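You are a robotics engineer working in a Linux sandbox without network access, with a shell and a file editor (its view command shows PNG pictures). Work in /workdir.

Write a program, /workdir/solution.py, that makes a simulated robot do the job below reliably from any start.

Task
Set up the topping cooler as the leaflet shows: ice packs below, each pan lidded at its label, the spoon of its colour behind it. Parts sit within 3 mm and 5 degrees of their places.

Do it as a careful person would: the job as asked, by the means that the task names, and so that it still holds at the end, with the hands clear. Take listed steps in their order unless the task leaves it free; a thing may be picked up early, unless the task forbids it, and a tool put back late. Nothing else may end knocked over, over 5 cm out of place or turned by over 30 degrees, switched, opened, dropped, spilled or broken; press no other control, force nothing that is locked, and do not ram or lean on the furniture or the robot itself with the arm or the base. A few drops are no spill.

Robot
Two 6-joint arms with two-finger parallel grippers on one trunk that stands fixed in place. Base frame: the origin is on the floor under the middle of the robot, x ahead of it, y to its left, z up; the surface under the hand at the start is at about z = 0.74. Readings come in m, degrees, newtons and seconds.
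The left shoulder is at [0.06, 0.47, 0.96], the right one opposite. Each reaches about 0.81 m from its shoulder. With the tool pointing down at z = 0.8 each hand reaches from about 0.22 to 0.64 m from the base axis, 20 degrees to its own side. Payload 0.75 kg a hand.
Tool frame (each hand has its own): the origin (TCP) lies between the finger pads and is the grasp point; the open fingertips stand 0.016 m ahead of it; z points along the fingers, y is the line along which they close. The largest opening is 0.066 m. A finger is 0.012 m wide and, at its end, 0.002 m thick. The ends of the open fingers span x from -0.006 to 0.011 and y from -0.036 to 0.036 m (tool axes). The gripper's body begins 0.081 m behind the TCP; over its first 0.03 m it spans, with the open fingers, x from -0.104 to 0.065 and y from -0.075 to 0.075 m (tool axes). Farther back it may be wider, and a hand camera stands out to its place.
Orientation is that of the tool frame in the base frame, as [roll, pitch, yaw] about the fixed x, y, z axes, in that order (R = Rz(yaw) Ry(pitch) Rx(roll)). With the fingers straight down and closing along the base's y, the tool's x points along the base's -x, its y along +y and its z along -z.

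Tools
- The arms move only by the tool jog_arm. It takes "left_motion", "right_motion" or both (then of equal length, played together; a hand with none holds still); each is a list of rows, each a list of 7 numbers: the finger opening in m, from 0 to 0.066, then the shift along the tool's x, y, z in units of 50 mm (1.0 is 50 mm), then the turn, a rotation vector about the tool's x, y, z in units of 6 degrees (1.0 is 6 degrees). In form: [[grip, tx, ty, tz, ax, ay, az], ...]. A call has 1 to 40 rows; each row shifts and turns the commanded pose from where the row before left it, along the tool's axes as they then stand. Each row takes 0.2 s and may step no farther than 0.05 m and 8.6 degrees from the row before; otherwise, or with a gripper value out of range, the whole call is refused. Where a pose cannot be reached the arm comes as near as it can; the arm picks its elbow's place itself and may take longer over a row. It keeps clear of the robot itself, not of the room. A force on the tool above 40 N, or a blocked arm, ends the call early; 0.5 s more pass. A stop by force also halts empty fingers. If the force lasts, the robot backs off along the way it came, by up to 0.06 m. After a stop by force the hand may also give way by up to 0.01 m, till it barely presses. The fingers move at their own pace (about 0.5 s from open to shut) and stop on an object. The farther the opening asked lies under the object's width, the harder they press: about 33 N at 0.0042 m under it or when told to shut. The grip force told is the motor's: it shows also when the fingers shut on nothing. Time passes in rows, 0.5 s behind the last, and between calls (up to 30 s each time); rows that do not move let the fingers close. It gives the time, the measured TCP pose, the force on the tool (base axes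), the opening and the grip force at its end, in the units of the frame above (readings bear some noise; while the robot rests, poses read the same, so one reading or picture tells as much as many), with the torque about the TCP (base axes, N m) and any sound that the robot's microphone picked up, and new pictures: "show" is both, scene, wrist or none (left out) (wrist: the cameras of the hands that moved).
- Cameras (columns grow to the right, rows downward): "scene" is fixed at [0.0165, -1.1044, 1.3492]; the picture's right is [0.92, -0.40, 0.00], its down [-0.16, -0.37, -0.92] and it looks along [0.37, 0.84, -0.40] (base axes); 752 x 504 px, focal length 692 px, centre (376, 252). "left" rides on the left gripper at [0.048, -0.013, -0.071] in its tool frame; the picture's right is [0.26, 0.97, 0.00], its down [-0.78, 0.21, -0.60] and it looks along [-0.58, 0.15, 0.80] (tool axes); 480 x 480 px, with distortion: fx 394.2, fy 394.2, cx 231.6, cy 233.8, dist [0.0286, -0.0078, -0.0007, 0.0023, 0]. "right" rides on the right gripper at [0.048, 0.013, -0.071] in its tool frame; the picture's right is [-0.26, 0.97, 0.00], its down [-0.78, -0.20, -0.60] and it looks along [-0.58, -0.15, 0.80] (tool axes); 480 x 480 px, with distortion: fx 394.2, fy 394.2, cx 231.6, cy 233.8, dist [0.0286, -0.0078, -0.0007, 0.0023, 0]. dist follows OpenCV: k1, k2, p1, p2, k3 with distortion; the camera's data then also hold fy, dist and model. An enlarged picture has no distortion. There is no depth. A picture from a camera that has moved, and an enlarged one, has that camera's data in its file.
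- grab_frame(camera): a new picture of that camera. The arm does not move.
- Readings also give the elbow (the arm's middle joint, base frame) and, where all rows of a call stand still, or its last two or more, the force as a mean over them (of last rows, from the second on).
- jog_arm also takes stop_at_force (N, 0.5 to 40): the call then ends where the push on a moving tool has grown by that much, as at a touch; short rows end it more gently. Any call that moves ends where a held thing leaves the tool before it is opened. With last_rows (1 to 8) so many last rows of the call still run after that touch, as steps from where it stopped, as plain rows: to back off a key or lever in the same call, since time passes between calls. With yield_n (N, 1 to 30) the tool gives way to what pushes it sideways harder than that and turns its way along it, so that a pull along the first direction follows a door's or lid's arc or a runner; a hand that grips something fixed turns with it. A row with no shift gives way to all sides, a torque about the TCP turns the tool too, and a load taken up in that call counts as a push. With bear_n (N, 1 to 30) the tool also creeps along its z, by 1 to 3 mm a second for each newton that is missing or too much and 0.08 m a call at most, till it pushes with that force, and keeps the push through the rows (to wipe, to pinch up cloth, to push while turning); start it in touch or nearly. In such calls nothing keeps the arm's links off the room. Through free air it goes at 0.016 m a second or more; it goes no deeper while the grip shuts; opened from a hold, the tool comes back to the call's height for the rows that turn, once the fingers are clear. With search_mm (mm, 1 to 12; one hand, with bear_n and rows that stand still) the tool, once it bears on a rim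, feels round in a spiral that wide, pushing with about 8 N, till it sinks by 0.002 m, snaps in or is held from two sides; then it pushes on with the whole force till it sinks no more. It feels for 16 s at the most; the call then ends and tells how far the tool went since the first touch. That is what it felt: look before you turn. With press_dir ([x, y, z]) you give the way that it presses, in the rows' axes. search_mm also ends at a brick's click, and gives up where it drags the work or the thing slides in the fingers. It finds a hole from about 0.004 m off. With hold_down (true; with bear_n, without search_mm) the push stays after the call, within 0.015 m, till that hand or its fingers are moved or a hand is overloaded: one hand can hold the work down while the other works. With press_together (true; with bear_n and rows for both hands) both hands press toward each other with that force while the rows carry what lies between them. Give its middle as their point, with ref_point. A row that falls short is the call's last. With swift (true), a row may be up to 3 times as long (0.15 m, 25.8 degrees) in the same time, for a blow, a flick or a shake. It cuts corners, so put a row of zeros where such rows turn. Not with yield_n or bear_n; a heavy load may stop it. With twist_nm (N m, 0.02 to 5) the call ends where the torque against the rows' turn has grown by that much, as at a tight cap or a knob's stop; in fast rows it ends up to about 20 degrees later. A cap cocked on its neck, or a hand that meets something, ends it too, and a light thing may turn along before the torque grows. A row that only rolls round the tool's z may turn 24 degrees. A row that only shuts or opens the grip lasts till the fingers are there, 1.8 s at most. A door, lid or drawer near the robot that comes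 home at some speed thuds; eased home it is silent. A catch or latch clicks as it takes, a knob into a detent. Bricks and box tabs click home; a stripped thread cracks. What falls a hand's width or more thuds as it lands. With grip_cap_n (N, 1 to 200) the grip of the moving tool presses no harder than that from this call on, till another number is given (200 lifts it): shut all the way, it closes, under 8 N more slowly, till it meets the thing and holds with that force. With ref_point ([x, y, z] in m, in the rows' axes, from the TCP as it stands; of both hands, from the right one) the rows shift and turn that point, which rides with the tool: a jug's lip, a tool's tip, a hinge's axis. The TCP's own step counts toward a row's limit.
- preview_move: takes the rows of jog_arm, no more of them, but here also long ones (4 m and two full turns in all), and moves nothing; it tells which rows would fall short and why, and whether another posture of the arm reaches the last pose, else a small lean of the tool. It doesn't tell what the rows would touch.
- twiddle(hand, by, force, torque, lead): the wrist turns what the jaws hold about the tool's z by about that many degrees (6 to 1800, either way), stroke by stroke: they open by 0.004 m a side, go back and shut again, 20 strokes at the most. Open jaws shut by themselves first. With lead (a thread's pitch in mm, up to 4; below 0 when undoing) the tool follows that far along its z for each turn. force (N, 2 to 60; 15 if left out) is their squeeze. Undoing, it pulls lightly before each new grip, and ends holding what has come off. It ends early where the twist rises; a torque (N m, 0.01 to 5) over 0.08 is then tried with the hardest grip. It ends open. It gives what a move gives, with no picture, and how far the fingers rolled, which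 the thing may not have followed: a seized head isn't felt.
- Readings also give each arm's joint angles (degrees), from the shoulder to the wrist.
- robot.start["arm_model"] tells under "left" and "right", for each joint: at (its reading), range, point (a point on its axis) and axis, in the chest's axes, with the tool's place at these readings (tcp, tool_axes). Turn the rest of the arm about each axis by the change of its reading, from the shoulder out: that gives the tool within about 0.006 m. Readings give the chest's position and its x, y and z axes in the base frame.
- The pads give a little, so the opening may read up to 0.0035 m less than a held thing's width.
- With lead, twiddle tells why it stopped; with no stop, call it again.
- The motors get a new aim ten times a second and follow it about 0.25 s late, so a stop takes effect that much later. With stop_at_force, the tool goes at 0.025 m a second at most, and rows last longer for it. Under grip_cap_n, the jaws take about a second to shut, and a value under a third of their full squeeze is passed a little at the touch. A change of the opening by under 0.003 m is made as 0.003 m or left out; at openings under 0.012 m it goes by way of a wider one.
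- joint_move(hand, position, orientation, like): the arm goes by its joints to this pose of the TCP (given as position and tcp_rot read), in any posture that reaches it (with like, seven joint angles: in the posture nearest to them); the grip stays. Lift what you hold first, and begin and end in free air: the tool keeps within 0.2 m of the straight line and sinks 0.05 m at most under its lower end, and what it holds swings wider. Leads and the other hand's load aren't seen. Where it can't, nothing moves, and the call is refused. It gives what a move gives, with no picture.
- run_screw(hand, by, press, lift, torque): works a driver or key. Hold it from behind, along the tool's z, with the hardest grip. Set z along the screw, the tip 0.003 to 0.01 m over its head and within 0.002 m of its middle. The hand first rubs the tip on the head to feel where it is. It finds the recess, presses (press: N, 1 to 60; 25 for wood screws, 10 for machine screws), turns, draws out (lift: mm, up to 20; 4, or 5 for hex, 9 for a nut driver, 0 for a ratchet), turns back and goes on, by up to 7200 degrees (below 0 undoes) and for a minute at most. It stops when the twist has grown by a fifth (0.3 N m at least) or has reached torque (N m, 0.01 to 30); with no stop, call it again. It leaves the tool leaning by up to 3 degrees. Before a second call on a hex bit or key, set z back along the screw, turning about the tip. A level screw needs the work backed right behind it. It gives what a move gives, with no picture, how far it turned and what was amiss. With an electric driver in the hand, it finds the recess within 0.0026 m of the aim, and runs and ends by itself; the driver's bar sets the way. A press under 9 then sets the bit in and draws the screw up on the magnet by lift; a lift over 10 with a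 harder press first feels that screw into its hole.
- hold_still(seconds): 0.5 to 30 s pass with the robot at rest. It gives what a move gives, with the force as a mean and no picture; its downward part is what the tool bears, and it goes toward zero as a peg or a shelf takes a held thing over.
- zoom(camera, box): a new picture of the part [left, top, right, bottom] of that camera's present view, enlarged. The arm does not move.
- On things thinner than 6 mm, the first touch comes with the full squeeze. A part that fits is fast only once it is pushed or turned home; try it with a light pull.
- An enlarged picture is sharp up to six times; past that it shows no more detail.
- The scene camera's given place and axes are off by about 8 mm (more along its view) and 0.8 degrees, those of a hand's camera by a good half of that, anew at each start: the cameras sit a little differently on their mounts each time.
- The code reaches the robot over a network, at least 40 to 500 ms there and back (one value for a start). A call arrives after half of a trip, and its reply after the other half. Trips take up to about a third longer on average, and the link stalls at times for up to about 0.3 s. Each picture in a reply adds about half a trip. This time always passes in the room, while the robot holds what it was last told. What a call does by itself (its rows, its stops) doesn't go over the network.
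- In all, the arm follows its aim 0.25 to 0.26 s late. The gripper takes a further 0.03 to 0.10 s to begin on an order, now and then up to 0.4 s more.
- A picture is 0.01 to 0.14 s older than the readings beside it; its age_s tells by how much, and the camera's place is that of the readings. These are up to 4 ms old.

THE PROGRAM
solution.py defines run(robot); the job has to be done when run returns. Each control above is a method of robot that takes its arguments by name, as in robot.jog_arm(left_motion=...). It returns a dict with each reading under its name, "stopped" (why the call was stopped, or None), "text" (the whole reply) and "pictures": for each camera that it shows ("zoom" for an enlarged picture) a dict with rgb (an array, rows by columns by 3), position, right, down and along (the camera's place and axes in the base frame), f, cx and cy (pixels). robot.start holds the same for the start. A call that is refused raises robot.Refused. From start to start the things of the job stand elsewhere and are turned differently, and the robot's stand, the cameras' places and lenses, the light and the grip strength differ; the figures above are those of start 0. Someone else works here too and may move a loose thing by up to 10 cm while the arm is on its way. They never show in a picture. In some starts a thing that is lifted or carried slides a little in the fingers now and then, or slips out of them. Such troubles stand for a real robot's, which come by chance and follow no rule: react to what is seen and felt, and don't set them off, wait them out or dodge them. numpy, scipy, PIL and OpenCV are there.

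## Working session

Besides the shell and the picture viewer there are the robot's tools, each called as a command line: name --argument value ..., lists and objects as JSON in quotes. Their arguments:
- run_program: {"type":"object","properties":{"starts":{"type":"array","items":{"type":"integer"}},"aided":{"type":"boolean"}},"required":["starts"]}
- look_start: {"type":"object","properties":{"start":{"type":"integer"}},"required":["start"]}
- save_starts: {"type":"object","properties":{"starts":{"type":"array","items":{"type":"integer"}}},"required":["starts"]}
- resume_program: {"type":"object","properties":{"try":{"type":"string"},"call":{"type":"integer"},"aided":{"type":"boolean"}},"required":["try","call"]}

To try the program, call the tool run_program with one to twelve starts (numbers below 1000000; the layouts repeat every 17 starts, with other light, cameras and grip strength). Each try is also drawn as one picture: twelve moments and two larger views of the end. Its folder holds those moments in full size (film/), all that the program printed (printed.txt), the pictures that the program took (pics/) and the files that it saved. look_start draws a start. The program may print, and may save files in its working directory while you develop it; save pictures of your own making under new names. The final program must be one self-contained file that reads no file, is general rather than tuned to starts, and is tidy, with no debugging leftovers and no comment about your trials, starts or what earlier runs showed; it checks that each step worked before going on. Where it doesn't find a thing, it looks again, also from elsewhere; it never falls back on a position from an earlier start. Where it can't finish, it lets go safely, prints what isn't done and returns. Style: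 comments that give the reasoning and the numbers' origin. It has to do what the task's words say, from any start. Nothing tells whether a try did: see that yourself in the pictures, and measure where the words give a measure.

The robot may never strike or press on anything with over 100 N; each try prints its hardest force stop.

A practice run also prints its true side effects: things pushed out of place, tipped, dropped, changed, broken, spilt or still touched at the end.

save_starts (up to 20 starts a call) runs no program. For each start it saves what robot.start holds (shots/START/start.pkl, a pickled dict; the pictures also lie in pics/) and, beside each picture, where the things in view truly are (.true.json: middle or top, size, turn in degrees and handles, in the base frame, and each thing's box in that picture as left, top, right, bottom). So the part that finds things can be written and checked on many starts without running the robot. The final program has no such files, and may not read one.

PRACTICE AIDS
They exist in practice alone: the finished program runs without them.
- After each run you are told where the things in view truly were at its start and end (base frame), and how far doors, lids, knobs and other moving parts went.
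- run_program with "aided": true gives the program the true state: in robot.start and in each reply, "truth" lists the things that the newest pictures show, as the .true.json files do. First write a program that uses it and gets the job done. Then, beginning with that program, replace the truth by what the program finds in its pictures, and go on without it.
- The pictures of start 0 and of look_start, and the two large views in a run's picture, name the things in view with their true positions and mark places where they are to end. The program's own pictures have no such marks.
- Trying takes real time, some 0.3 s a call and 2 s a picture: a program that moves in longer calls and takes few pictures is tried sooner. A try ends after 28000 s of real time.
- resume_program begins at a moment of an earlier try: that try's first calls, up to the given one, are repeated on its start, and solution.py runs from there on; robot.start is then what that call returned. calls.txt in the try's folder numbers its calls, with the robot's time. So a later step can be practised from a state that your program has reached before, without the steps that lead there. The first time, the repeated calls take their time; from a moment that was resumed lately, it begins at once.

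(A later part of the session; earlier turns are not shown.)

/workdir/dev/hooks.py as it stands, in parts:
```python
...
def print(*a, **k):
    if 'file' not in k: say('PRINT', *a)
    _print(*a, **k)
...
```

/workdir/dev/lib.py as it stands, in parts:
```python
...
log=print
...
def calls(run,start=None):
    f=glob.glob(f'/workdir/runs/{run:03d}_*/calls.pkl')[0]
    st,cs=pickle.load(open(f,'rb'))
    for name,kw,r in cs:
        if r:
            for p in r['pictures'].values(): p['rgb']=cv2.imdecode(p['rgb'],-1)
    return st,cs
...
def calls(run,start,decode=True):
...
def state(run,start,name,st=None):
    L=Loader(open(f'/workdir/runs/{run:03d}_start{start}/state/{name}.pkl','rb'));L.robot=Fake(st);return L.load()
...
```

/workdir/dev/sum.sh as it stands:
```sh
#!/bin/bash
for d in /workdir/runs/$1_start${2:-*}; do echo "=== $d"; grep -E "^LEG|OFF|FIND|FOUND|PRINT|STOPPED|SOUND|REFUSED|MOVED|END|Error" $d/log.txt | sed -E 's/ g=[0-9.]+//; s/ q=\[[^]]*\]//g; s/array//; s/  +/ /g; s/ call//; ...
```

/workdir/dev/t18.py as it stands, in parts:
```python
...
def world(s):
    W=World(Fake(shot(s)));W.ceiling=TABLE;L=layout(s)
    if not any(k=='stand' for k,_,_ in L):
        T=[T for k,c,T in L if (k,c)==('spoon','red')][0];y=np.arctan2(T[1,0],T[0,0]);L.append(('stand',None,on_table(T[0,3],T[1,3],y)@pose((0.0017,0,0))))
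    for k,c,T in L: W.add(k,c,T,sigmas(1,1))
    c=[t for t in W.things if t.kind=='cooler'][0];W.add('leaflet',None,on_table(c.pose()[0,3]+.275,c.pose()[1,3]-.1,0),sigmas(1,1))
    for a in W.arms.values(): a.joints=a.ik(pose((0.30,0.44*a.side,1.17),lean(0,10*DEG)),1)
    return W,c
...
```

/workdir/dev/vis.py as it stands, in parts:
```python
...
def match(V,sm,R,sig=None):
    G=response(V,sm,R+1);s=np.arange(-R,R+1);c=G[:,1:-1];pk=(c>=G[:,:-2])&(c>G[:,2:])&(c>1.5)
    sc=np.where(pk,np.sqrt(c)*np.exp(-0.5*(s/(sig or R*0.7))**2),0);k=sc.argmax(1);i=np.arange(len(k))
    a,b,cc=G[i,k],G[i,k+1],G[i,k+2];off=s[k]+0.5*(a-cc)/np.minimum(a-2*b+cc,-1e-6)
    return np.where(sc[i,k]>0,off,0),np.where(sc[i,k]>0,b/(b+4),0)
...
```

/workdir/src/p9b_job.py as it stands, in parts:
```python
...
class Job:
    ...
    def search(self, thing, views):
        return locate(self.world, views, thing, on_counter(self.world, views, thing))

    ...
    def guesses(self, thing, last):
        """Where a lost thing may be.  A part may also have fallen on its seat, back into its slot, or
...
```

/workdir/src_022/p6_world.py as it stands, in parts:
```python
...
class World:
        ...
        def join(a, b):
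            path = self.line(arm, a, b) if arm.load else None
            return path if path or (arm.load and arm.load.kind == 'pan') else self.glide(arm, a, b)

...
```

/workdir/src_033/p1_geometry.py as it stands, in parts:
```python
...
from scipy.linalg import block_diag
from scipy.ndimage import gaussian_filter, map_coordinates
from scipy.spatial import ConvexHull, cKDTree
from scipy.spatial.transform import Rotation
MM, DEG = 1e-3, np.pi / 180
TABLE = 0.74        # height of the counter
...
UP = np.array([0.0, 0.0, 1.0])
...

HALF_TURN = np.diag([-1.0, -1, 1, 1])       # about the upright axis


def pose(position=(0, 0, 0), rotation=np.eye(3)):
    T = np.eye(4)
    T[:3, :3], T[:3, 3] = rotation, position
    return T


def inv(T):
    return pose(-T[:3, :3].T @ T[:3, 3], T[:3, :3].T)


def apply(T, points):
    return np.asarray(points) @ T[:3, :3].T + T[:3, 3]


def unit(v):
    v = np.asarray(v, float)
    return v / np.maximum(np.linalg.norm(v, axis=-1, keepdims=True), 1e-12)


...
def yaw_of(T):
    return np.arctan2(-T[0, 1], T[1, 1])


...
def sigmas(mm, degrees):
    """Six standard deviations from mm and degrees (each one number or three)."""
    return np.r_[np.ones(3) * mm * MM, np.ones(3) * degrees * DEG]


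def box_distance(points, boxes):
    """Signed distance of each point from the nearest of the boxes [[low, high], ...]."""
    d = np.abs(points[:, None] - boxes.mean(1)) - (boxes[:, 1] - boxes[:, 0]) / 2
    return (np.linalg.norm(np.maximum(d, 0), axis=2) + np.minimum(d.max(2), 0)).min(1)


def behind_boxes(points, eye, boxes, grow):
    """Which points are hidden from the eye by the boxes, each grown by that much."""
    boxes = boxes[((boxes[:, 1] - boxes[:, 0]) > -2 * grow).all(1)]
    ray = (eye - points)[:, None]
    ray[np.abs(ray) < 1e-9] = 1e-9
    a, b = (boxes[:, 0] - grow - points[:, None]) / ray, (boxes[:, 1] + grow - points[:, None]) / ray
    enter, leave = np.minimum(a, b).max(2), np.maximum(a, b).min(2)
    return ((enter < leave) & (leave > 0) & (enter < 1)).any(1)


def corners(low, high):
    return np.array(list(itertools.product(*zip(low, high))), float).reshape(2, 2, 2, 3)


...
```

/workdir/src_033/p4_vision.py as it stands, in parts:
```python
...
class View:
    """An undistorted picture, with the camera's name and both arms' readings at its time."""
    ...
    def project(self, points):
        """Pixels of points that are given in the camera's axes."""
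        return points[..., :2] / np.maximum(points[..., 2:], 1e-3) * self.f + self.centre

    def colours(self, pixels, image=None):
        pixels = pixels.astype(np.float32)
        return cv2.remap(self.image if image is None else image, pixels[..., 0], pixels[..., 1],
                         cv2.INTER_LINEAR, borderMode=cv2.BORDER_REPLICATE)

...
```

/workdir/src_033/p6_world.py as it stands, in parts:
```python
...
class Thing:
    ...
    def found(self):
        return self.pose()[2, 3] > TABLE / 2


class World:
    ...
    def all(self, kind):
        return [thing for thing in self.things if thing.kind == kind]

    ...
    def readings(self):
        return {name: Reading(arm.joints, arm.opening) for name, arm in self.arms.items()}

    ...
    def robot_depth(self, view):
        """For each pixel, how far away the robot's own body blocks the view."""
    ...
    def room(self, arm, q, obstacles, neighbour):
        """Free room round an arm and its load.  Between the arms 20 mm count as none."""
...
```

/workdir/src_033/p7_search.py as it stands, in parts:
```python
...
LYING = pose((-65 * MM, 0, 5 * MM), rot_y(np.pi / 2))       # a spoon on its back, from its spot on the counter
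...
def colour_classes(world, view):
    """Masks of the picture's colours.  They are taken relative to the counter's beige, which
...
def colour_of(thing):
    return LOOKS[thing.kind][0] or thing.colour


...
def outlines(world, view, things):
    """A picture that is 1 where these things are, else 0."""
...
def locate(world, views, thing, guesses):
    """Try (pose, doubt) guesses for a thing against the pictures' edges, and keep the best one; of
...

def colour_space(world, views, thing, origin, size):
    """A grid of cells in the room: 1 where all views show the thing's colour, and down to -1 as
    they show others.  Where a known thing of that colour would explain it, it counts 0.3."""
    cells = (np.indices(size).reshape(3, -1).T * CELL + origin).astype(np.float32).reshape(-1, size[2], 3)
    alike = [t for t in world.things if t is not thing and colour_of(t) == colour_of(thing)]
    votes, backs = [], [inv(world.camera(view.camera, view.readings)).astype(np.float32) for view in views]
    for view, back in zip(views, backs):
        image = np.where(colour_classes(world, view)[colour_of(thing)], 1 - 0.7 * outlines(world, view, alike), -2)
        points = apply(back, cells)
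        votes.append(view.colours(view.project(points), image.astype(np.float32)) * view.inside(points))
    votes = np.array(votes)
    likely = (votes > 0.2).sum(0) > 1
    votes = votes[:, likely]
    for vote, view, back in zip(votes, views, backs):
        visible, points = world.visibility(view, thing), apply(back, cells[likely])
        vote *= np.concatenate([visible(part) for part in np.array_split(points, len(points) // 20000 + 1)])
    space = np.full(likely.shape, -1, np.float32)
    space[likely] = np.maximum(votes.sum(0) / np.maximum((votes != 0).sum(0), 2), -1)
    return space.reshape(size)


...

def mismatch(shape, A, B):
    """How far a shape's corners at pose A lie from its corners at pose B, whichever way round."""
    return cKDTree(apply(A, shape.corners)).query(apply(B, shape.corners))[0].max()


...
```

```bash
cd /workdir && cat dev/lib.py | head -60; cat dev/mont.py
```

```text
"""offline helpers: loads src as one module"""
import glob,pickle,sys,json,time,os
exec(''.join(open(f).read() for f in sorted(glob.glob('/workdir/src/p[1-9]*.py'))))
np.set_printoptions(precision=3, suppress=True, linewidth=170)
log=print
class Fake:
    class Refused(Exception): pass
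    def __init__(s,start): s.start=start
def shot(n): return pickle.load(open(f'/workdir/shots/{n}/start.pkl','rb'))
def calls(run,start=None):
    f=glob.glob(f'/workdir/runs/{run:03d}_*/calls.pkl')[0]
    st,cs=pickle.load(open(f,'rb'))
    for name,kw,r in cs:
        if r:
            for p in r['pictures'].values(): p['rgb']=cv2.imdecode(p['rgb'],-1)
    return st,cs
def save(ims,fn,cols=3):
    h=max(i.shape[0] for i in ims);w=max(i.shape[1] for i in ims);rows=(len(ims)+cols-1)//cols;M=np.zeros((rows*h,cols*w,3),np.uint8)
    for k,i in enumerate(ims): M[k//cols*h:k//cols*h+i.shape[0],k%cols*w:k%cols*w+i.shape[1]]=np.clip(i,0,255) if i.ndim==3 else np.clip(i,0,255)[...,None]
    cv2.imwrite(fn,M[...,::-1])
def overlay(view,items,scale=1,visible=None):
    im=cv2.resize(np.clip(view.image,0,255).astype(np.uint8),None,fx=scale,fy=scale,interpolation=cv2.INTER_CUBIC)
    for it in items:
        S,M=it[:2];vis=it[2] if len(it)>2 else (lambda p:np.ones(len(p),bool));col=it[3] if len(it)>3 else (0,255,0)
        for u in edge_samples(S,view,M,vis,4).pixel: cv2.circle(im,tuple(((u+.5)*scale-.5).round().astype(int)),0 if scale<2 else 1,col,-1)
    return im
KIND={'ice pack':('ice pack',None,0),'pan frame':('frame',None,0),'strawberry pan':('pan','red',90),'blueberry pan':('pan','blue',90),'chocolate chip pan':('pan','brown',90),'topping lid':('lid',None,90),'red topping spoon':('spoon','red',90),'blue topping spoon':('spoon','blue',90),'brown topping spoon':('spoon','brown',90),'spoon drying stand':('stand',None,90),'topping cooler':('cooler',None,90)}
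def truth_pose(t):
    kind,colour,dy=KIND.get(t['name'],('leaflet',None,90) if 'leaflet' in t['name'] else (None,None,0))
    if kind is None: return None
    R=rot_z((t['yaw']+dy)*DEG)
    if kind=='spoon':
        R=R@rot_y(t['tilt']*DEG); return kind,colour,pose(np.array(t['centre'])-R[:,2]*0.065,R)
    return kind,colour,pose([t['centre'][0],t['centre'][1],t['centre'][2]-t['size'][2]/2],R)
def layout(n):
    out=[]
    for f in glob.glob(f'/workdir/shots/{n}/pics/*.true.json'):
        for t in json.load(open(f))['things']:
            p=truth_pose(t)
            if p and not any(p[0]==o[0] and np.linalg.norm(p[2][:3,3]-o[2][:3,3])<0.005 for o in out): out.append(p)
    if not any(o[0]=='cooler' for o in out): out.append(('cooler',None,on_table(.544,{9:.02,16:-.03}[n],0)))
    return out
def calls(run,start,decode=True):
    f=open(f'/workdir/runs/{run:03d}_start{start}/calls.pkl','rb');st=pickle.load(f);cs=[]
    if isinstance(st,tuple): st,cs=st
    while True:
        try: cs.append(pickle.load(f))
        except Exception: break
    for name,kw,r in cs:
        if r and decode:
            for p in r['pictures'].values(): p['rgb']=cv2.imdecode(p['rgb'],-1)
    return st,cs
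def replay(run,start):
    st,cs=calls(run,start);W=World(Fake(st));views=[]
    for k,(name,kw,r) in enumerate(cs):
        if not r: continue
        if 'left_position' in r:
            for a in W.arms.values(): a.note(r)
        for c,p in r['pictures'].items():
            c=kw.get('camera',c)
import sys
from PIL import Image
def mont(files,out,cols,scale=1.0):
    ims=[Image.open(f).convert('RGB') for f in files]
    w=int(max(i.width for i in ims)*scale);h=int(max(i.height for i in ims)*scale)
    rows=(len(ims)+cols-1)//cols
    M=Image.new('RGB',(w*cols,h*rows))
    for k,i in enumerate(ims):
        M.paste(i.resize((int(i.width*scale),int(i.height*scale)),Image.LANCZOS),((k%cols)*w,(k//cols)*h))
    M.save(out)
if __name__=='__main__':
    mont(sys.argv[4:],sys.argv[1],int(sys.argv[2]),float(sys.argv[3]))
```

```bash
cd /workdir && python dev/mont.py dev/m0.png 3 0.9 runs/035_start46/ov/0383.jpg runs/035_start46/ov/0394.jpg runs/035_start46/ov/0422.jpg runs/035_start38/ov/0268.jpg $(ls runs/035_start36/ov/*.jpg | tail -9 | sed -n '1p;7p')
```

```text
(no output)
```

View /workdir/dev/m0.png

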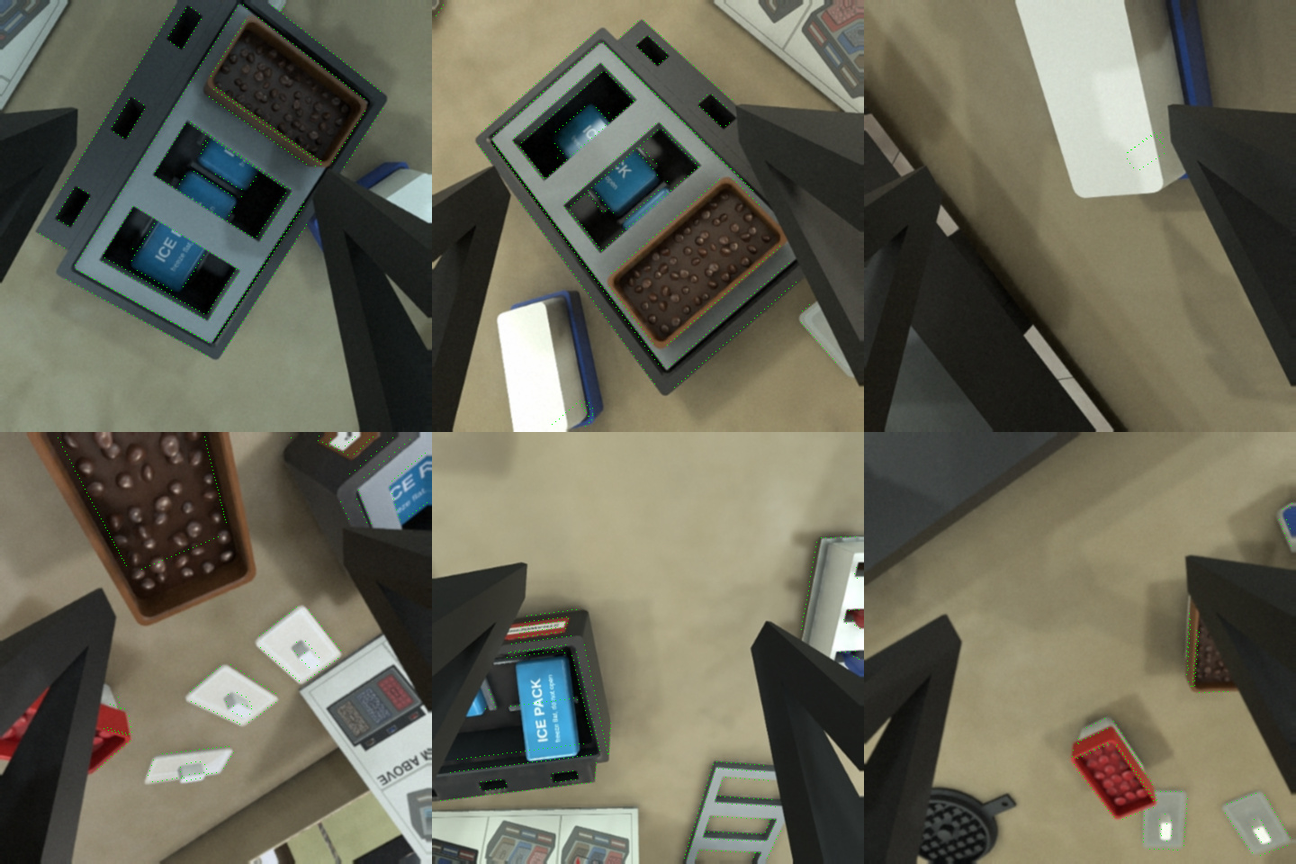

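```bash
cd /workdir && grep -nE "^LEG|FIND|FOUND|PRINT|STOPPED" runs/035_start42/log.txt | sed -E 's/ g=[0-9.]+//; s/ q=\[[^]]*\]//g; s/array//; s/  +/ /g; s/ call//; s/tilt=//g' | awk -F: '{print $2 $3}' | grep -E "frame|spoon|stand|STOPPED|way" | cut -c1-190 | head -44
```

```text
LEG drag 154 frame [0.728 0.407 0.74 ] [0.703 0.363 0.74 ] -3 left c=0.3 10F {'name' 'topping cooler', 'centre'
PRINT the frame is not where it was; trying again
FIND 161 frame [0.726 0.407 0.741]
FOUND 185 frame [0.713 0.355 0.746] -3 [ 0.004 -0.001 1. ] None [([0.71, 0.352, 0.746], -3.0, 0)] 74s
LEG 185 t=379 frame left at [0.713 0.355 0.74 ] c=0.5 30F -> spot [0.35 0. 0.74] c=0.6 30F (1s)
PRINT the frame has slipped out of the fingers; trying again
FIND 202 frame [0.457 0.359 0.942]
FOUND 226 frame [0.477 0.367 0.782] 53 [0.173 0.218 0.96 ] None [([0.473, 0.364, 0.781], 51.0, 16)] 79s
LEG 226 t=479 frame left at [0.476 0.369 0.776] c=0.4 25F -> seat [0.516 0.056 0.799] c=0.3 10F (2s)
PRINT no clear way for the left arm; trying again
LEG 1143 t=2203 brown spoon left at [0.432 0.432 0.745] c=2.0 65F -> spot [0.3 0.265 0.745] c=1.4 20 (3s)
PRINT the brown spoon is not where it was; trying again
FIND 1149 brown spoon [0.43 0.431 0.743]
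FOUND 1174 brown spoon [0.429 0.448 0.806] 7 [-0.082 -0.358 -0.93 ] stand [([0.427, 0.444, 0.808], -76.0, 20)] 57s
LEG 1174 t=2276 brown spoon left at [0.42 0.47 0.866] c=1.6 49F -> spot [ 0.3 -0.135 0.745] c=3.3 50 (3s)
STOPPED 1178 time_s 2294.2
LEG 1181 t=2298 brown spoon left at [0.42 0.47 0.867] c=2.3 58F -> spot [ 0.294 -0.087 0.745] c=2.9 40 (3s)
PRINT the brown spoon is not where it was; trying again
FIND 1191 brown spoon [0.42 0.47 0.865]
FOUND 1215 brown spoon [0.436 0.451 0.811] 174 [ 0.036 0.342 -0.939] stand [([0.435, 0.447, 0.807], -78.0, 20)] 54s
LEG 1215 t=2384 brown spoon left at [0.436 0.474 0.872] c=2.1 64F -> spot [0.35 0.125 0.745] c=1.8 30 (2s)
STOPPED 1219 time_s 2400.6
LEG 1222 t=2404 brown spoon left at [0.437 0.475 0.872] c=1.6 55F -> spot [ 0.35 -0.055 0.745] c=2.4 40 (2s)
LEG 1225 t=2410 brown spoon left at [0.445 0.479 0.872] c=2.1 64F -> spot [0.35 0.065 0.745] c=1.8 30 (2s)
LEG 1228 t=2415 brown spoon left at [0.449 0.483 0.87 ] c=1.6 55F -> spot [ 0.35 -0.055 0.745] c=2.4 40 (3s)
PRINT the brown spoon is not where it was; trying again
FIND 1237 brown spoon [0.46 0.498 0.872]
FOUND 1261 brown spoon [0.457 0.479 0.811] 167 [ 0.002 0.316 -0.949] stand [([0.456, 0.474, 0.807], -92.0, 20)] 55s
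LEG 1261 t=2483 brown spoon left at [0.462 0.499 0.873] c=2.0 62F -> spot [0.35 0.065 0.745] c=1.8 30 (2s)
STOPPED 1267 time_s 2503.5
LEG 1272 t=2510 brown spoon left at [0.465 0.5 0.874] c=1.4 52F -> spot [ 0.35 -0.055 0.745] c=2.4 40 (2s)
PRINT the brown spoon is not where it was; trying again
FIND 1281 brown spoon [0.479 0.504 0.873]
FOUND 1305 brown spoon [0.473 0.483 0.808] 159 [ 0.009 0.287 -0.958] stand [([0.47, 0.479, 0.807], -92.0, 19)] 41s
LEG 1305 t=2609 brown spoon left at [0.479 0.501 0.87 ] c=2.0 62F -> spot [ 0.367 -0.004 0.745] c=1.8 30 (2s)
PRINT the stand is not where it was; trying again
FIND 1317 stand [0.511 0.463 0.739]
FOUND 1340 stand [0.548 0.413 0.766] 19 [0. 0. 1.] None [([0.527, 0.056, 0.776], -90.0, 0)] 40s
LEG 1340 t=2690 brown spoon left at [0.507 0.437 0.874] c=4.0 52 -> spot [ 0.344 -0.087 0.745] c=1.4 40F (3s)
PRINT the brown spoon is not where it was; trying again
FIND 1344 brown spoon [0.507 0.437 0.873]
FOUND 1368 brown spoon [0.534 0.388 0.807] 63 [-0.293 -0.363 -0.884] stand [([0.507, 0.381, 0.807], -72.0, 20)] 41s
LEG 1368 t=2754 brown spoon left at [0.505 0.38 0.864] c=1.9 61F -> spot [ 0.3 -0.135 0.745] c=3.3 50 (2s)
LEG 1376 t=2773 brown spoon left at [0.505 0.375 0.864] c=3.1 65F -> spot [ 0.344 -0.087 0.745] c=3.1 50 (1s)
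```

View /workdir/runs/035_start42/film.png

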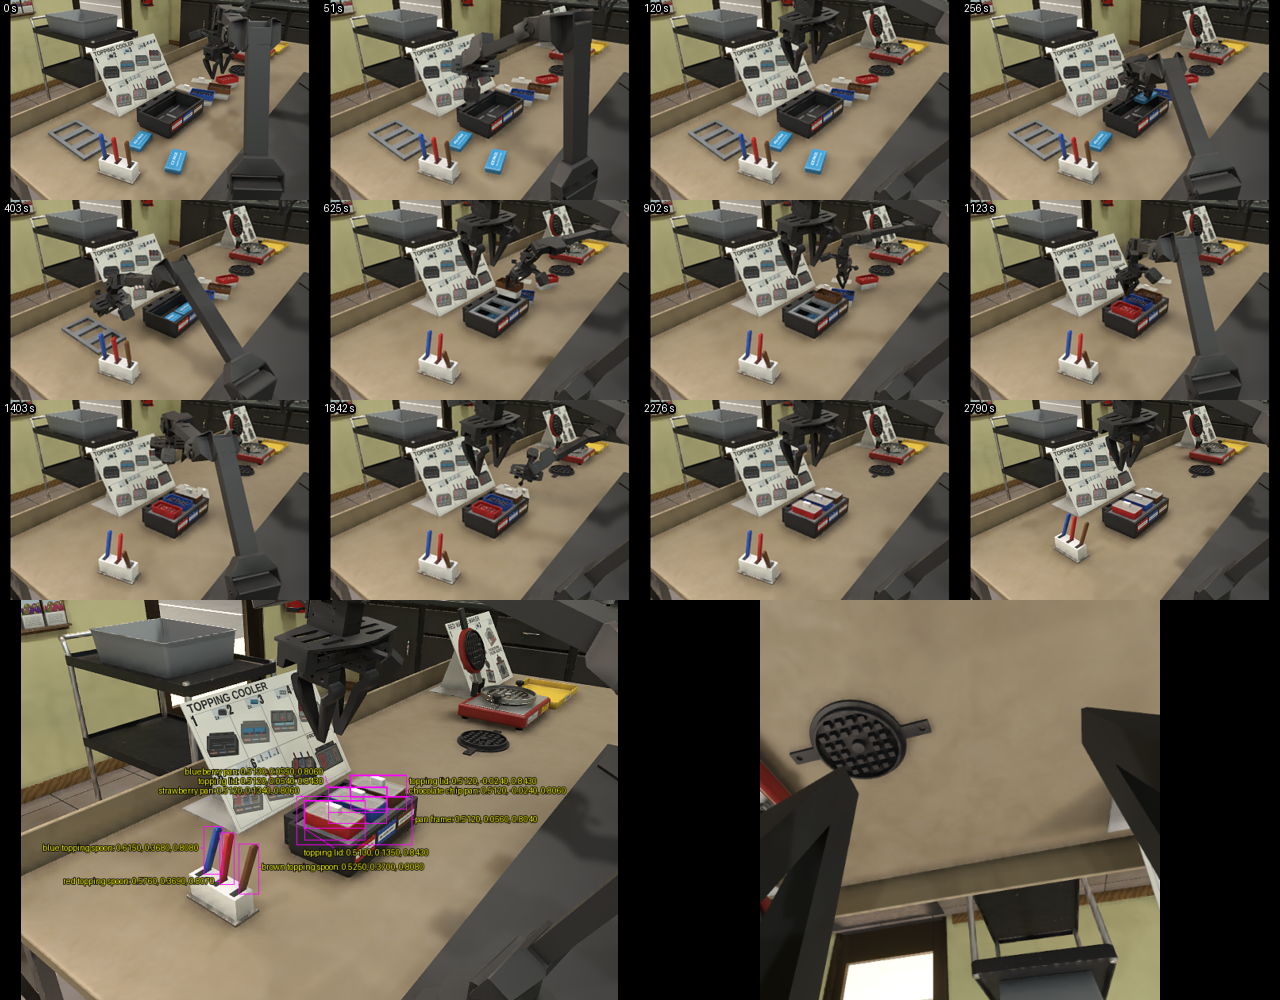

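```bash
cd /workdir && grep -l "cases.pkl\|find_again\|tumbled" dev/*.py; sed -n 60,100p dev/lib.py; for f in $(grep -l "tumbled\|\.guesses" dev/t*.py | tail -1); do echo "## $f"; cat $f; done; grep -c FIND runs/0[23]*/log.txt | grep -v ":0" | sed 's/runs.//; s/.log.txt//' | tr '\n' ' '; df -h /workdir | tail -1
```

```text
dev/hooks.py
dev/mc.py
dev/mc1.py
dev/mc2.py
dev/mc3.py
            c=kw.get('camera',c)
            if c in W.arms: W.arms[c].note_picture(p)
            v=View(p,c,W.readings());v.truth=r.get('truth');v.call=k+1;views.append(v)
    return W,views
import copy
SUPPORT=globals().get('SUPPORT') or {k:0.25 for k in SHAPES}
def fingers(W,views):
    for name,arm in W.arms.items():
        vs=[v for v in views if v.camera==name]
        m=copy.copy(vs[0]);m.image=np.mean([v.image for v in vs[:4]],0)
        S=draw_fingers(vs[0].readings[name].opening);model=lambda:inv(arm.mount.value)
        M,cov=W.belief.expect(model,[arm.mount])
        f=fit_edges(S,m,M,cov,lambda p:np.ones(len(p),bool))
        W.belief.fuse(model,[arm.mount],f.pose,f.information)
def calibrated(run,s,n=None):
    W,views=replay(run,s);fingers(W,views)
    T=[T for k,c,T in layout(s%17) if k=='cooler'][0]
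    c=W.add('cooler',None,T,sigmas(np.array([20,20,1.2]),np.array([.15,.15,4])))
    for v in views[::-1]:
        for a in W.arms.values(): a.unsettle(0)
        f=W.fit(v,c)
        if f and f.support>.25 and f.count>100: W.belief.fuse(*W.relation(v,c),f.pose,f.information)
    for a in W.arms.values(): a.unsettle(0)
    W.fix=c.pose()@inv(T)
    return W,views
class Loader(pickle.Unpickler):
    def find_class(s, module, name):
        return globals()[name] if module=='soln' else super().find_class(module, name)
    def persistent_load(s, key): return s.robot if key == 'robot' else SHAPES[key[6:]] if key.startswith('shape:') else [] if key == 'views' else {}
def state(run,start,name,st=None):
    L=Loader(open(f'/workdir/runs/{run:03d}_start{start}/state/{name}.pkl','rb'));L.robot=Fake(st);return L.load()
def commands(st,cs):
    """per jog call: (n, arm, command joints per row, joints after, reply)"""
    W=World(Fake(st));cmd={n:a.command.copy() for n,a in W.arms.items()};out=[]
    for k,(name,kw,r) in enumerate(cs):
        if not r: continue
        if 'left_position' in r:
            for a in W.arms.values(): a.note(r)
        if name=='joint_move': cmd[kw['hand']]=pose(kw['position'],Rotation.from_euler('xyz',kw['orientation'],degrees=True).as_matrix())
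        if name=='jog_arm':
            for n,a in W.arms.items():
024_start5:2 024_start9:1 025_start11:1 025_start13:1 025_start3:1 025_start5:3 025_start7:1 026_start12:1 026_start14:2 026_start16:1 026_start5:2 027_start17:6 027_start18:5 027_start19:4 027_start23:3 027_start25:4 027_start26:2 030_start26:39 031_start19:4 032_start19:1 033_start23:1 034_start20:1 034_start27:1 034_start28:1 035_start36:1 035_start38:18 035_start40:40 035_start42:16 035_start43:3 035_start46:12 /dev/vda        252G   16G   66G  19% /
```

```bash
cd /workdir/dev && cat > fc.py <<'EOF'
"""collects finder cases"""
from lib import *
import re
NAMES = {'ice pack': 'ice pack', 'frame': 'pan frame', 'red pan': 'strawberry pan', 'blue pan': 'blueberry pan', 'brown pan': 'chocolate chip pan', 'lid': 'topping lid', 'red spoon': 'red topping spoon', 'blue spoon': 'blue topping spoon', 'brown spoon': 'brown topping spoon'}
out=[]
for f in sorted(glob.glob('/workdir/runs/02[57]_start*/log.txt')+glob.glob('/workdir/runs/03[5-9]_start*/log.txt')+glob.glob('/workdir/runs/026_start5/log.txt')):
    run,s=map(int,re.search(r'(\d+)_start(\d+)',f).groups());L=open(f).read().split('\n');cs=None;prev=None
    for i,l in enumerate(L):
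        m=re.match(r'FIND (\d+) ([a-z ]+) \[',l)
        if not m or m[2] not in NAMES: continue
        n=int(m[1]);j=next((k for k in range(i,len(L)) if 'LOCATE' in L[k]),None)
        pics=[(int(x.split()[1]),x.split()[2]) for x in L[i:j] if x.startswith('   picture')]
        if cs is None: st,cs=calls(run,s,False)
        seen={}
        for name,kw,r in cs[n:pics[-1][0]]:
            for t in (r or {}).get('truth') or []:
                if t['name']==NAMES[m[2]]: seen[tuple(t['centre'])]=t
        key=(m[2],tuple(sorted(tuple(np.round(c,2)) for c in seen)))
        if prev and prev[0]==key[0] and len(prev[1])==len(key[1]) and (not key[1] or np.abs(np.array(prev[1])-key[1]).max()<0.025): continue
        prev=key
        out.append(dict(run=run,start=s,n=n,name=m[2],pics=[(k,c,cs[k-1][2]['pictures']) for k,c in pics],truth=list(seen.values()),st=st))
        print(len(out)-1,run,s,n,m[2],len(pics),[(t['centre'],t['yaw'],t['tilt']) for t in seen.values()])
pickle.dump(out,open('fcases.pkl','wb'))
EOF
timeout 550 python fc.py 2>&1 | cut -c1-170
```

```text
0 25 11 232 brown pan 11 [([0.431, -0.319, 0.77], -86.0, 0)]
1 25 13 247 brown pan 11 [([0.491, -0.216, 0.77], -97.0, 0)]
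2 25 3 130 ice pack 11 [([0.442, 0.324, 0.75], -107.0, 0), ([0.606, 0.285, 0.75], -109.0, 0)]
3 25 5 170 frame 11 [([0.377, 0.151, 0.746], 85.0, 0)]
4 25 5 334 red pan 11 [([0.481, -0.269, 0.77], -98.0, 0)]
5 25 5 684 brown spoon 11 [([0.309, -0.019, 0.745], -141.0, 90)]
6 25 7 331 brown pan 11 [([0.548, -0.372, 0.77], -79.0, 0)]
7 26 5 421 red pan 11 [([0.286, 0.034, 0.77], -94.0, 0)]
8 27 17 172 ice pack 11 [([0.494, 0.037, 0.762], 69.0, 0), ([0.408, 0.322, 0.75], -72.0, 0)]
9 27 17 373 blue pan 11 [([0.326, -0.087, 0.77], -93.0, 0)]
10 27 17 449 red pan 11 [([0.33, -0.097, 0.77], -100.0, 0)]
11 27 17 589 lid 11 [([0.335, 0.154, 0.753], -45.0, 0), ([0.631, -0.239, 0.753], -89.0, 0), ([0.487, 0.016, 0.843], -111.0, 0)]
12 27 17 655 lid 11 [([0.515, 0.09, 0.843], -111.0, 0), ([0.581, -0.304, 0.753], -88.0, 0), ([0.487, 0.016, 0.843], -111.0, 0)]
13 27 17 759 brown spoon 11 [([0.581, 0.325, 0.745], 171.0, 90)]
14 27 18 144 frame 11 [([0.471, 0.202, 0.746], 6.0, 0)]
15 27 18 251 brown pan 11 [([0.526, -0.111, 0.825], -90.0, 20)]
16 27 18 502 red pan 11 [([0.46, -0.371, 0.77], -75.0, 0)]
17 27 18 1015 lid 11 [([0.528, -0.11, 0.843], -90.0, 0), ([0.527, -0.03, 0.843], -90.0, 0), ([0.743, -0.425, 0.753], -92.0, 0)]
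18 27 18 1132 brown spoon 11 [([0.397, 0.142, 0.745], -178.0, 90)]
19 27 19 91 ice pack 11 [([0.425, 0.282, 0.75], -104.0, 0), ([0.537, 0.322, 0.75], -119.0, 0)]
20 27 19 227 frame 11 [([0.47, 0.116, 0.818], 163.0, 0)]
21 27 19 301 brown pan 11 [([0.347, -0.146, 0.77], -117.0, 0)]
22 27 19 340 brown pan 11 [([0.325, -0.203, 0.767], 27.0, 78)]
23 27 23 367 blue pan 11 [([0.317, -0.251, 0.77], -63.0, 0)]
24 27 23 575 lid 11 [([0.506, -0.049, 0.849], -90.0, 0), ([0.623, -0.293, 0.753], -87.0, 0), ([0.7, -0.4, 0.753], -95.0, 0)]
25 27 23 877 blue spoon 11 [([0.618, 0.291, 0.745], 18.0, 90)]
26 27 25 142 frame 11 [([0.688, 0.479, 0.746], -3.0, 0)]
27 27 25 275 blue pan 11 [([0.361, -0.174, 0.77], -88.0, 0)]
28 27 25 375 red pan 11 [([0.403, -0.244, 0.77], -49.0, 0)]
29 27 25 588 lid 11 [([0.472, -0.232, 0.753], 176.0, 0), ([0.645, -0.222, 0.753], -89.0, 0), ([0.512, -0.028, 0.843], -89.0, 0)]
30 27 26 90 ice pack 11 [([0.391, 0.155, 0.75], -96.0, 0), ([0.561, 0.294, 0.75], -143.0, 0)]
31 27 26 198 frame 11 [([0.836, 0.346, 0.746], -95.0, 0)]
32 35 36 165 ice pack 11 [([0.527, 0.004, 0.762], 99.0, 0), ([0.522, 0.135, 0.786], -171.0, 28)]
33 35 38 240 brown pan 11 [([0.375, -0.074, 0.815], -112.0, 0)]
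34 35 38 910 brown pan 11 [([0.389, 0.043, 0.77], -133.0, 0)]
35 35 38 975 blue pan 11 [([0.371, -0.037, 0.767], -119.0, 78)]
36 35 38 1336 lid 11 [([0.53, 0.04, 0.843], -90.0, 0), ([0.3, 0.003, 0.753], 2.0, 0), ([0.7, -0.295, 0.753], -56.0, 0)]
37 35 38 1547 blue spoon 11 [([0.238, 0.231, 0.745], -170.0, 90)]
38 35 40 500 red pan 11 [([0.339, -0.115, 0.77], -89.0, 0)]
39 35 40 630 lid 11 [([0.445, -0.199, 0.753], 77.0, 180), ([0.623, -0.293, 0.753], -87.0, 0), ([0.7, -0.4, 0.753], -95.0, 0)]
40 35 40 841 lid 11 []
41 35 40 913 lid 11 [([0.444, -0.199, 0.753], 77.0, 180), ([0.623, -0.293, 0.753], -87.0, 0), ([0.7, -0.4, 0.753], -95.0, 0)]
42 35 40 1287 lid 11 []
43 35 40 1325 lid 11 [([0.443, -0.203, 0.753], 78.0, 180), ([0.623, -0.293, 0.753], -87.0, 0), ([0.7, -0.4, 0.753], -95.0, 0)]
44 35 42 161 frame 11 [([0.71, 0.352, 0.746], -3.0, 0)]
45 35 42 202 frame 11 [([0.473, 0.364, 0.781], 51.0, 16)]
46 35 42 659 red pan 11 [([0.514, 0.137, 0.806], -90.0, 0)]
47 35 42 801 lid 11 [([0.546, -0.224, 0.757], -147.0, 11), ([0.645, -0.222, 0.753], -89.0, 0), ([0.512, -0.023, 0.843], -89.0, 0)]
48 35 42 1149 brown spoon 11 [([0.427, 0.444, 0.808], -76.0, 20)]
49 35 42 1237 brown spoon 11 [([0.456, 0.474, 0.807], -92.0, 20)]
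50 35 42 1344 brown spoon 11 [([0.507, 0.381, 0.807], -72.0, 20)]
51 35 43 819 lid 11 [([0.507, -0.044, 0.843], 89.0, 0), ([0.654, -0.268, 0.753], -90.0, 0), ([0.766, -0.365, 0.753], -77.0, 0)]
52 35 43 1002 lid 11 [([0.508, -0.043, 0.843], 89.0, 0), ([0.51, 0.037, 0.843], -90.0, 0), ([0.646, -0.237, 0.753], -80.0, 0)]
53 35 43 1261 red spoon 11 [([0.632, 0.131, 0.745], -2.0, 90)]
54 35 46 53 ice pack 11 [([0.401, 0.333, 0.75], -69.0, 0), ([0.498, 0.347, 0.75], -76.0, 0)]
55 35 46 190 frame 11 [([0.717, 0.471, 0.746], 77.0, 0)]
56 35 46 372 blue pan 11 []
```

```bash
cd /workdir/dev && cat > fe.py <<'EOF'
"""evaluates the finder on recorded cases"""
import os
os.environ['OMP_NUM_THREADS']=os.environ['OPENBLAS_NUM_THREADS']='1'
import lib
from lib import *
from multiprocessing import Pool
cv2.setNumThreads(1)
C=pickle.load(open('fcases.pkl','rb'))
def load(k):
    c=C[k];views=[]
    J0=state(c['run'],c['start'],f"leg{c['n']:04d}",c['st'])
    for n,cam,pics in c['pics']:
        J=state(c['run'],c['start'],f'pic{n:04d}',c['st'])
        p=dict(next(iter(pics.values())));p['rgb']=cv2.imdecode(p['rgb'],-1)
        views.append(View(p,cam,J.world.readings()))
    i=next(i for i,t in enumerate(J.world.things) if not t.found() and t.name==c['name'])
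    J.views=views[:-1];lib.from_aside=lambda *a:views[-1]
    return J,J.world.things[i],J0.world.things[i].pose(),views
def describe(thing,T):
    return f"{(apply(T,thing.shape.middle)*1000).round().astype(int)} y{yaw_of(T)/DEG:.0f} t{np.arccos(np.clip(T[2,2],-1,1))/DEG:.0f}"
def one(k):
    c=C[k];J,thing,last,views=load(k);t0=time.time()
    G=J.guesses(thing,last);t1=time.time()
    ok=locate(J.world,J.views,thing,G);T=thing.pose();mid=apply(T,thing.shape.middle)
    t=min(c['truth'],key=lambda t:np.linalg.norm(t['centre']-mid),default=None)
    tilt=np.arccos(np.clip(T[2,2],-1,1))/DEG
    good=ok and t and np.linalg.norm((t['centre']-mid)*(1,1,2.5))<0.02 and abs(tilt-t['tilt'])<5
    s=f"{k} {'ok ' if good else 'BAD'} {c['name']} {describe(thing,T) if ok else None} | true {t and (t['centre'],t['yaw'],t['tilt'])} {t1-t0:.0f}+{time.time()-t1:.0f}s"
    if not good and os.environ.get('V'): s+='\n      '+'; '.join(describe(thing,T) for T,_ in G)
    return s
if __name__=='__main__':
    ks=list(map(int,sys.argv[1:])) or [k for k in range(len(C)) if k not in (40,42)]
    with Pool(2) as P:
        for s in P.imap(one,ks): print(s,flush=True)
EOF
V=1 timeout 570 python fe.py 15 20 22 24 32 33 35 39 45 47 48 49 50 56 2>&1 | cut -c1-420
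```

```text
15 BAD brown pan [ 525 -112  822] y6 t26 | true ([0.526, -0.111, 0.825], -90.0, 20) 10+1s
      [ 505 -204  770] y-0 t0; [ 531 -101  806] y1 t0; [ 525 -113  821] y-168 t36; [ 524 -111  820] y11 t34; [ 525 -109  819] y-172 t30; [ 525 -112  820] y-167 t32
20 ok  frame [470 113 819] y-17 t0 | true ([0.47, 0.116, 0.818], 163.0, 0) 25+1s
22 ok  brown pan [ 324 -204  767] y120 t79 | true ([0.325, -0.203, 0.767], 27.0, 78) 5+1s
24 ok  lid [504 -46 848] y0 t0 | true ([0.506, -0.049, 0.849], -90.0, 0) 24+1s
32 BAD ice pack None | true ([0.527, 0.004, 0.762], 99.0, 0) 10+2s
      [ 712 -243  750] y-0 t0; [ 580 -132  750] y-25 t0; [ 409 -174  750] y-30 t0; [ 649 -354  750] y-30 t0; [528 133 782] y173 t77; [528 133 782] y-7 t103; [531 135 784] y-70 t90; [531 135 784] y110 t90; [532 136 786] y120 t93; [532 136 786] y-60 t87; [533 134 784] y-118 t99; [533 134 784] y62 t81
33 BAD brown pan [381 -69 825] y-139 t106 | true ([0.375, -0.074, 0.815], -112.0, 0) 5+1s
      [393 -75 823] y41 t105; [ 376 -122  810] y-139 t75; [394 -74 818] y-128 t105; [ 377 -121  804] y52 t75; [393 -75 826] y-137 t102; [ 378 -123  815] y43 t78; [378 -69 820] y-51 t105; [ 360 -115  806] y129 t75
35 BAD blue pan None | true ([0.371, -0.037, 0.767], -119.0, 78) 5+1s
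      [385 -12 770] y-30 t0; [393   8 754] y151 t71; [396   9 759] y-32 t71; [395   7 753] y145 t68; [394  11 763] y-27 t72
39 BAD lid [ 450 -195  757] y-13 t0 | true ([0.445, -0.199, 0.753], 77.0, 180) 18+1s
      [ 448 -198  753] y-10 t0; [730 615 753] y20 t0; [ 445 -196  767] y-10 t36; [ 443 -198  766] y-10 t42; [ 449 -198  765] y172 t36; [ 446 -198  764] y171 t44
45 ok  frame [477 367 782] y53 t16 | true ([0.473, 0.364, 0.781], 51.0, 16) 14+2s
47 ok  lid [ 550 -220  757] y124 t11 | true ([0.546, -0.224, 0.757], -147.0, 11) 22+1s
48 BAD brown spoon [429 448 806] y7 t158 | true ([0.427, 0.444, 0.808], -76.0, 20) 4+1s
      [427 448 801] y-3 t156; [427 448 801] y177 t156; [434 447 804] y178 t165; [435 447 804] y-2 t165; [434 447 803] y173 t156; [434 447 803] y-7 t156; [422 462 847] y171 t23; [422 462 847] y-9 t23
49 BAD brown spoon [457 479 811] y167 t162 | true ([0.456, 0.474, 0.807], -92.0, 20) 4+1s
      [455 478 810] y167 t162; [459 495 846] y157 t18; [459 495 846] y-23 t18; [460 496 846] y153 t21; [460 496 846] y-27 t21; [460 489 850] y-23 t10; [460 489 850] y157 t10; [458 496 848] y155 t16; [458 496 848] y-25 t16
50 BAD brown spoon [534 388 807] y63 t152 | true ([0.507, 0.381, 0.807], -72.0, 20) 4+1s
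      [528 377 802] y63 t156; [527 377 802] y-117 t156; [529 379 801] y-120 t159; [529 379 801] y60 t159; [526 377 802] y60 t157; [526 377 802] y-120 t157; [526 379 804] y-118 t162; [526 380 804] y62 t162
56 BAD blue pan None | true None 6+1s
      [ 427 -279  770] y-25 t0; [529 194 779] y-100 t68; [532 194 777] y82 t67; [537 193 778] y95 t71; [528 194 777] y76 t69
```

```bash
cd /workdir && python - <<'EOF'
import re
p='src/p1_geometry.py';s=open(p).read()
old=s[s.index('def behind_boxes'):s.index('def corners')]
new='''def crossings(starts, rays, boxes):
    """For each ray and box, how many of its lengths the ray runs till it enters, and till it leaves."""
    rays = np.where(np.abs(rays) < 1e-9, 1e-9, rays)[:, None]
    a, b = (boxes[:, 0] - starts[:, None]) / rays, (boxes[:, 1] - starts[:, None]) / rays
    return np.minimum(a, b).max(2), np.maximum(a, b).min(2)


def behind_boxes(points, eye, boxes, grow):
    """Which points are hidden from the eye by the boxes, each grown by that much."""
    boxes = boxes[((boxes[:, 1] - boxes[:, 0]) > -2 * grow).all(1)]
    enter, leave = crossings(points, eye - points, boxes + [[-grow], [grow]])
    return ((enter < leave) & (leave > 0) & (enter < 1)).any(1)


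'''
s=s.replace(old,new).replace("from scipy.ndimage import gaussian_filter, map_coordinates\n","")
open(p,'w').write(s)
p='src/p7_search.py';s=open(p).read()
old=s[s.index('def colour_space'):s.index('def mismatch')]
new='''class Silhouettes:
    """Judges poses of a part by its colours: the area of them that it covers in the pictures, less
    the area of other colours.  What the robot or a known thing would hide counts nothing."""

    SHRINK = 3      # the pictures are taken this much coarser

    def __init__(self, world, views, thing, rng):
        self.views, self.cameras = views, [world.camera(view.camera, view.readings) for view in views]
        self.layers = self.blurred = [self.layer(world, view, thing) for view in views]
        # Points that are spread evenly over the part's surface.  A pan's tub is pale.
        boxes = thing.shape.boxes
        areas = np.prod(boxes[:, 1] - boxes[:, 0], 1)[:, None] / (boxes[:, 1] - boxes[:, 0])
        box, axis = np.divmod(rng.choice(areas.size, 600, p=areas.ravel() / areas.sum()), 3)
        normals = np.eye(3)[axis] * rng.choice((-1, 1), (600, 1))
        points = boxes[box, 0] + np.where(normals, normals > 0, rng.random((600, 3))) * (boxes[box, 1] - boxes[box, 0])
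        outer = np.flatnonzero(box_distance(points + normals * MM, boxes) > 0)[:200]
        self.pale = (points[outer, 2] < 34 * MM) & (thing.kind == 'pan')
        self.middle = points[outer].mean(0)
        self.points, self.normals = np.float32(points[outer] - self.middle), np.float32(normals[outer])

    def layer(self, world, view, thing):
        """For each pixel: the worth of the part's colour and of pale, and the depth of what is known."""
        known = [t for t in world.things if t is not thing and t.found()]
        coarse, camera = np.s_[::self.SHRINK, ::self.SHRINK], world.camera(view.camera, view.readings)
        depth = world.robot_depth(view)[coarse].copy()
        v, u = np.indices(depth.shape).reshape(2, -1) * self.SHRINK
        rays = np.c_[(np.c_[u, v] - view.centre) / view.f, np.ones(len(u))]
        for other in known:
            M = inv(other.pose(view.readings)) @ camera
            enter, leave = crossings(M[None, :3, 3], rays @ M[:3, :3].T, other.shape.boxes)
            depth = np.minimum(depth, np.where((enter < leave) & (enter > 0), enter, 9).min(1).reshape(depth.shape))
        worths = []
        for colour in (colour_of(thing), 'pale'):
            # A colour that a known thing would explain is worth little.
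            alike = [t for t in known if colour_of(t) == colour or (colour == 'pale' and t.kind == 'pan')]
            worths.append(np.where(colour_classes(world, view)[colour], 1 - 0.9 * outlines(world, view, alike), -1)[coarse])
        return np.dstack([*worths, depth]).astype(np.float32)

    def blur(self, width):
        """Blur the colours by about that width at the counter."""
        self.blurred = [layer.copy() for layer in self.layers]
        for layer, view, camera in zip(self.blurred, self.views, self.cameras):
            pixels = width * view.f / self.SHRINK * abs(camera[2, 2]) / (camera[2, 3] - TABLE)
            # A thin part must not drown in its background.
            layer[..., :2] = cv2.GaussianBlur(np.maximum(layer[..., :2], -0.3 if width > 6 * MM else -1), (0, 0), pixels)

    def worths(self, points, pale=False):
        """For each view, what it shows at these points of the room."""
        for view, camera, layer in zip(self.views, self.cameras, self.blurred):
            p = apply(np.float32(inv(camera)), points)
            pixel = np.float32(view.project(p) / self.SHRINK)
            seen = cv2.remap(layer, pixel, None, cv2.INTER_LINEAR)
            yield np.where(pale, seen[..., 1] / 2, seen[..., 0]) * (p[..., 2] < seen[..., 2] + 3 * MM)

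    def score(self, places, turns):
        points = np.float32(places)[:, None] + self.points @ np.float32(turns).transpose(0, 2, 1)
        total = -np.maximum(TABLE - points[..., 2].min(1), 0) / (10 * MM)
        for camera, worth in zip(self.cameras, self.worths(points, self.pale)):
            sight = np.einsum('nij,ni->nj', turns, unit(camera[:3, 3] - places))
            total += (worth * np.maximum(np.float32(sight) @ self.normals.T, 0)).mean(1)
        return total


def tumbled(world, views, thing, near):
    """Guesses for a part that has fallen within 0.24 m of a point, and may lie anyhow on other things.

    A crowd of random poses starts where the part's colour shows, and climbs toward the best silhouettes.
    """
    rng, count = np.random.default_rng(0), 6000
    judge = Silhouettes(world, views, thing, rng)
    judge.blur(5 * MM)
    places = rng.uniform((*(near[:2] - 0.24), TABLE), (*(near[:2] + 0.24), world.CEILING), (600, 600, 3))
    places = places.reshape(-1, 3)[np.argsort(-sum(judge.worths(places)).ravel())[:count]]
    turns = (Rotation.from_rotvec(rng.uniform(-np.pi, np.pi, (count, 1)) * UP)
             * Rotation.from_rotvec(rng.normal(size=(count, 3)) * (1, 1, 0) * rng.choice((15, 90), (count, 1)) * DEG)
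             * Rotation.from_matrix(LYING[:3, :3] if thing.kind == 'spoon' else np.eye(3))).as_matrix()
    for width in np.array([12, 7, 4, 2.5, 1.5]) * MM:
        judge.blur(width)
        scores = judge.score(places, turns)
        for _ in range(int(0.08 / width)):
            stride = rng.uniform(0, width, (len(places), 1))
            moved = places + rng.normal(size=places.shape) * stride
            turned = turns @ Rotation.from_rotvec(rng.normal(size=places.shape) * stride / thing.shape.reach).as_matrix()
            trial = judge.score(moved, turned)
            better = trial > scores
            places[better], turns[better], scores[better] = moved[better], turned[better], trial[better]
        best = np.argsort(-scores)[:len(places) * 2 // 5]
        places, turns = places[best], turns[best]
    found = []
    for place, R in zip(places, turns):
        T = pose(place - R @ judge.middle, R)
        if all(mismatch(thing.shape, T, other) > 5 * MM for other in found):
            found.append(T)
    # But for a pan, the silhouettes hardly change as a part is turned over; only for a lid and a
    # spoon does that matter.
    over = HALF_TURN if thing.kind == 'spoon' else pose(judge.middle) @ FACE_DOWN @ pose(-judge.middle)
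    guesses = [T @ face for T in found[:4] for face in (np.eye(4), over)[:1 if thing.kind == 'pan' else 2]]
    return [(T, sigmas(3, 6)) for T in guesses if T[2, 2] > 0 or thing.kind not in ('ice pack', 'frame')]


'''
s=s.replace(old,new)
open(p,'w').write(s)
p='src/p1_geometry.py';s=open(p).read()
s=s.replace("HALF_TURN = np.diag([-1.0, -1, 1, 1])       # about the upright axis\n","HALF_TURN = np.diag([-1.0, -1, 1, 1])       # about the upright axis\nFACE_DOWN = np.diag([1.0, -1, -1, 1])       # half a turn about the long axis\n")
open(p,'w').write(s)
EOF
grep -n "gaussian_filter\|map_coord" src/*.py; cd dev; V=1 timeout 570 python fe.py 15 20 22 24 32 33 35 39 45 47 48 49 50 56 2>&1 | cut -c1-420
```

```text
15 ok  brown pan [ 527 -103  825] y-179 t20 | true ([0.526, -0.111, 0.825], -90.0, 20) 19+1s
20 ok  frame [470 112 819] y163 t0 | true ([0.47, 0.116, 0.818], 163.0, 0) 17+1s
22 ok  brown pan [ 324 -204  768] y-60 t79 | true ([0.325, -0.203, 0.767], 27.0, 78) 20+1s
24 BAD lid [504 -47 838] y-180 t179 | true ([0.506, -0.049, 0.849], -90.0, 0) 18+2s
      [352 618 753] y-0 t0; [307 615 753] y5 t0; [595 618 753] y-0 t0; [262 615 753] y-0 t0; [506 -42 869] y0 t0; [509 -41 843] y0 t0; [506 -47 849] y2 t3; [505 -49 838] y-178 t177; [505 -45 847] y-180 t16; [504 -47 836] y0 t164; [505 -45 844] y179 t18; [504 -46 833] y-1 t162; [505 -46 849] y3 t12; [504 -50 838] y-177 t168
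32 ok  ice pack [521 133 786] y7 t30 | true ([0.522, 0.135, 0.786], -171.0, 28) 17+1s
33 ok  brown pan [374 -74 812] y-22 t4 | true ([0.375, -0.074, 0.815], -112.0, 0) 20+0s
35 ok  blue pan [369 -38 768] y-30 t78 | true ([0.371, -0.037, 0.767], -119.0, 78) 19+1s
39 ok  lid [ 445 -197  754] y-13 t178 | true ([0.445, -0.199, 0.753], 77.0, 180) 18+2s
45 ok  frame [477 367 781] y-127 t16 | true ([0.473, 0.364, 0.781], 51.0, 16) 18+2s
47 BAD lid [ 552 -220  749] y123 t173 | true ([0.546, -0.224, 0.757], -147.0, 11) 17+1s
      [ 553 -219  753] y-60 t0; [ 551 -222  758] y-56 t3; [ 550 -222  747] y124 t177; [ 550 -221  759] y-55 t7; [ 549 -220  748] y125 t173; [ 551 -222  759] y-54 t9; [ 551 -222  748] y126 t171; [ 551 -221  759] y-57 t4; [ 549 -223  747] y123 t176
48 ok  brown spoon [430 444 808] y-169 t25 | true ([0.427, 0.444, 0.808], -76.0, 20) 17+1s
49 ok  brown spoon [457 476 807] y-9 t23 | true ([0.456, 0.474, 0.807], -92.0, 20) 20+1s
50 ok  brown spoon [510 384 807] y-88 t21 | true ([0.507, 0.381, 0.807], -72.0, 20) 19+1s
56 BAD blue pan [387  32 806] y75 t132 | true None 18+1s
      [ 427 -279  770] y-25 t0; [387  31 805] y72 t130; [379  44 846] y22 t92; [392  35 809] y-101 t102; [376  23 838] y28 t105
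```

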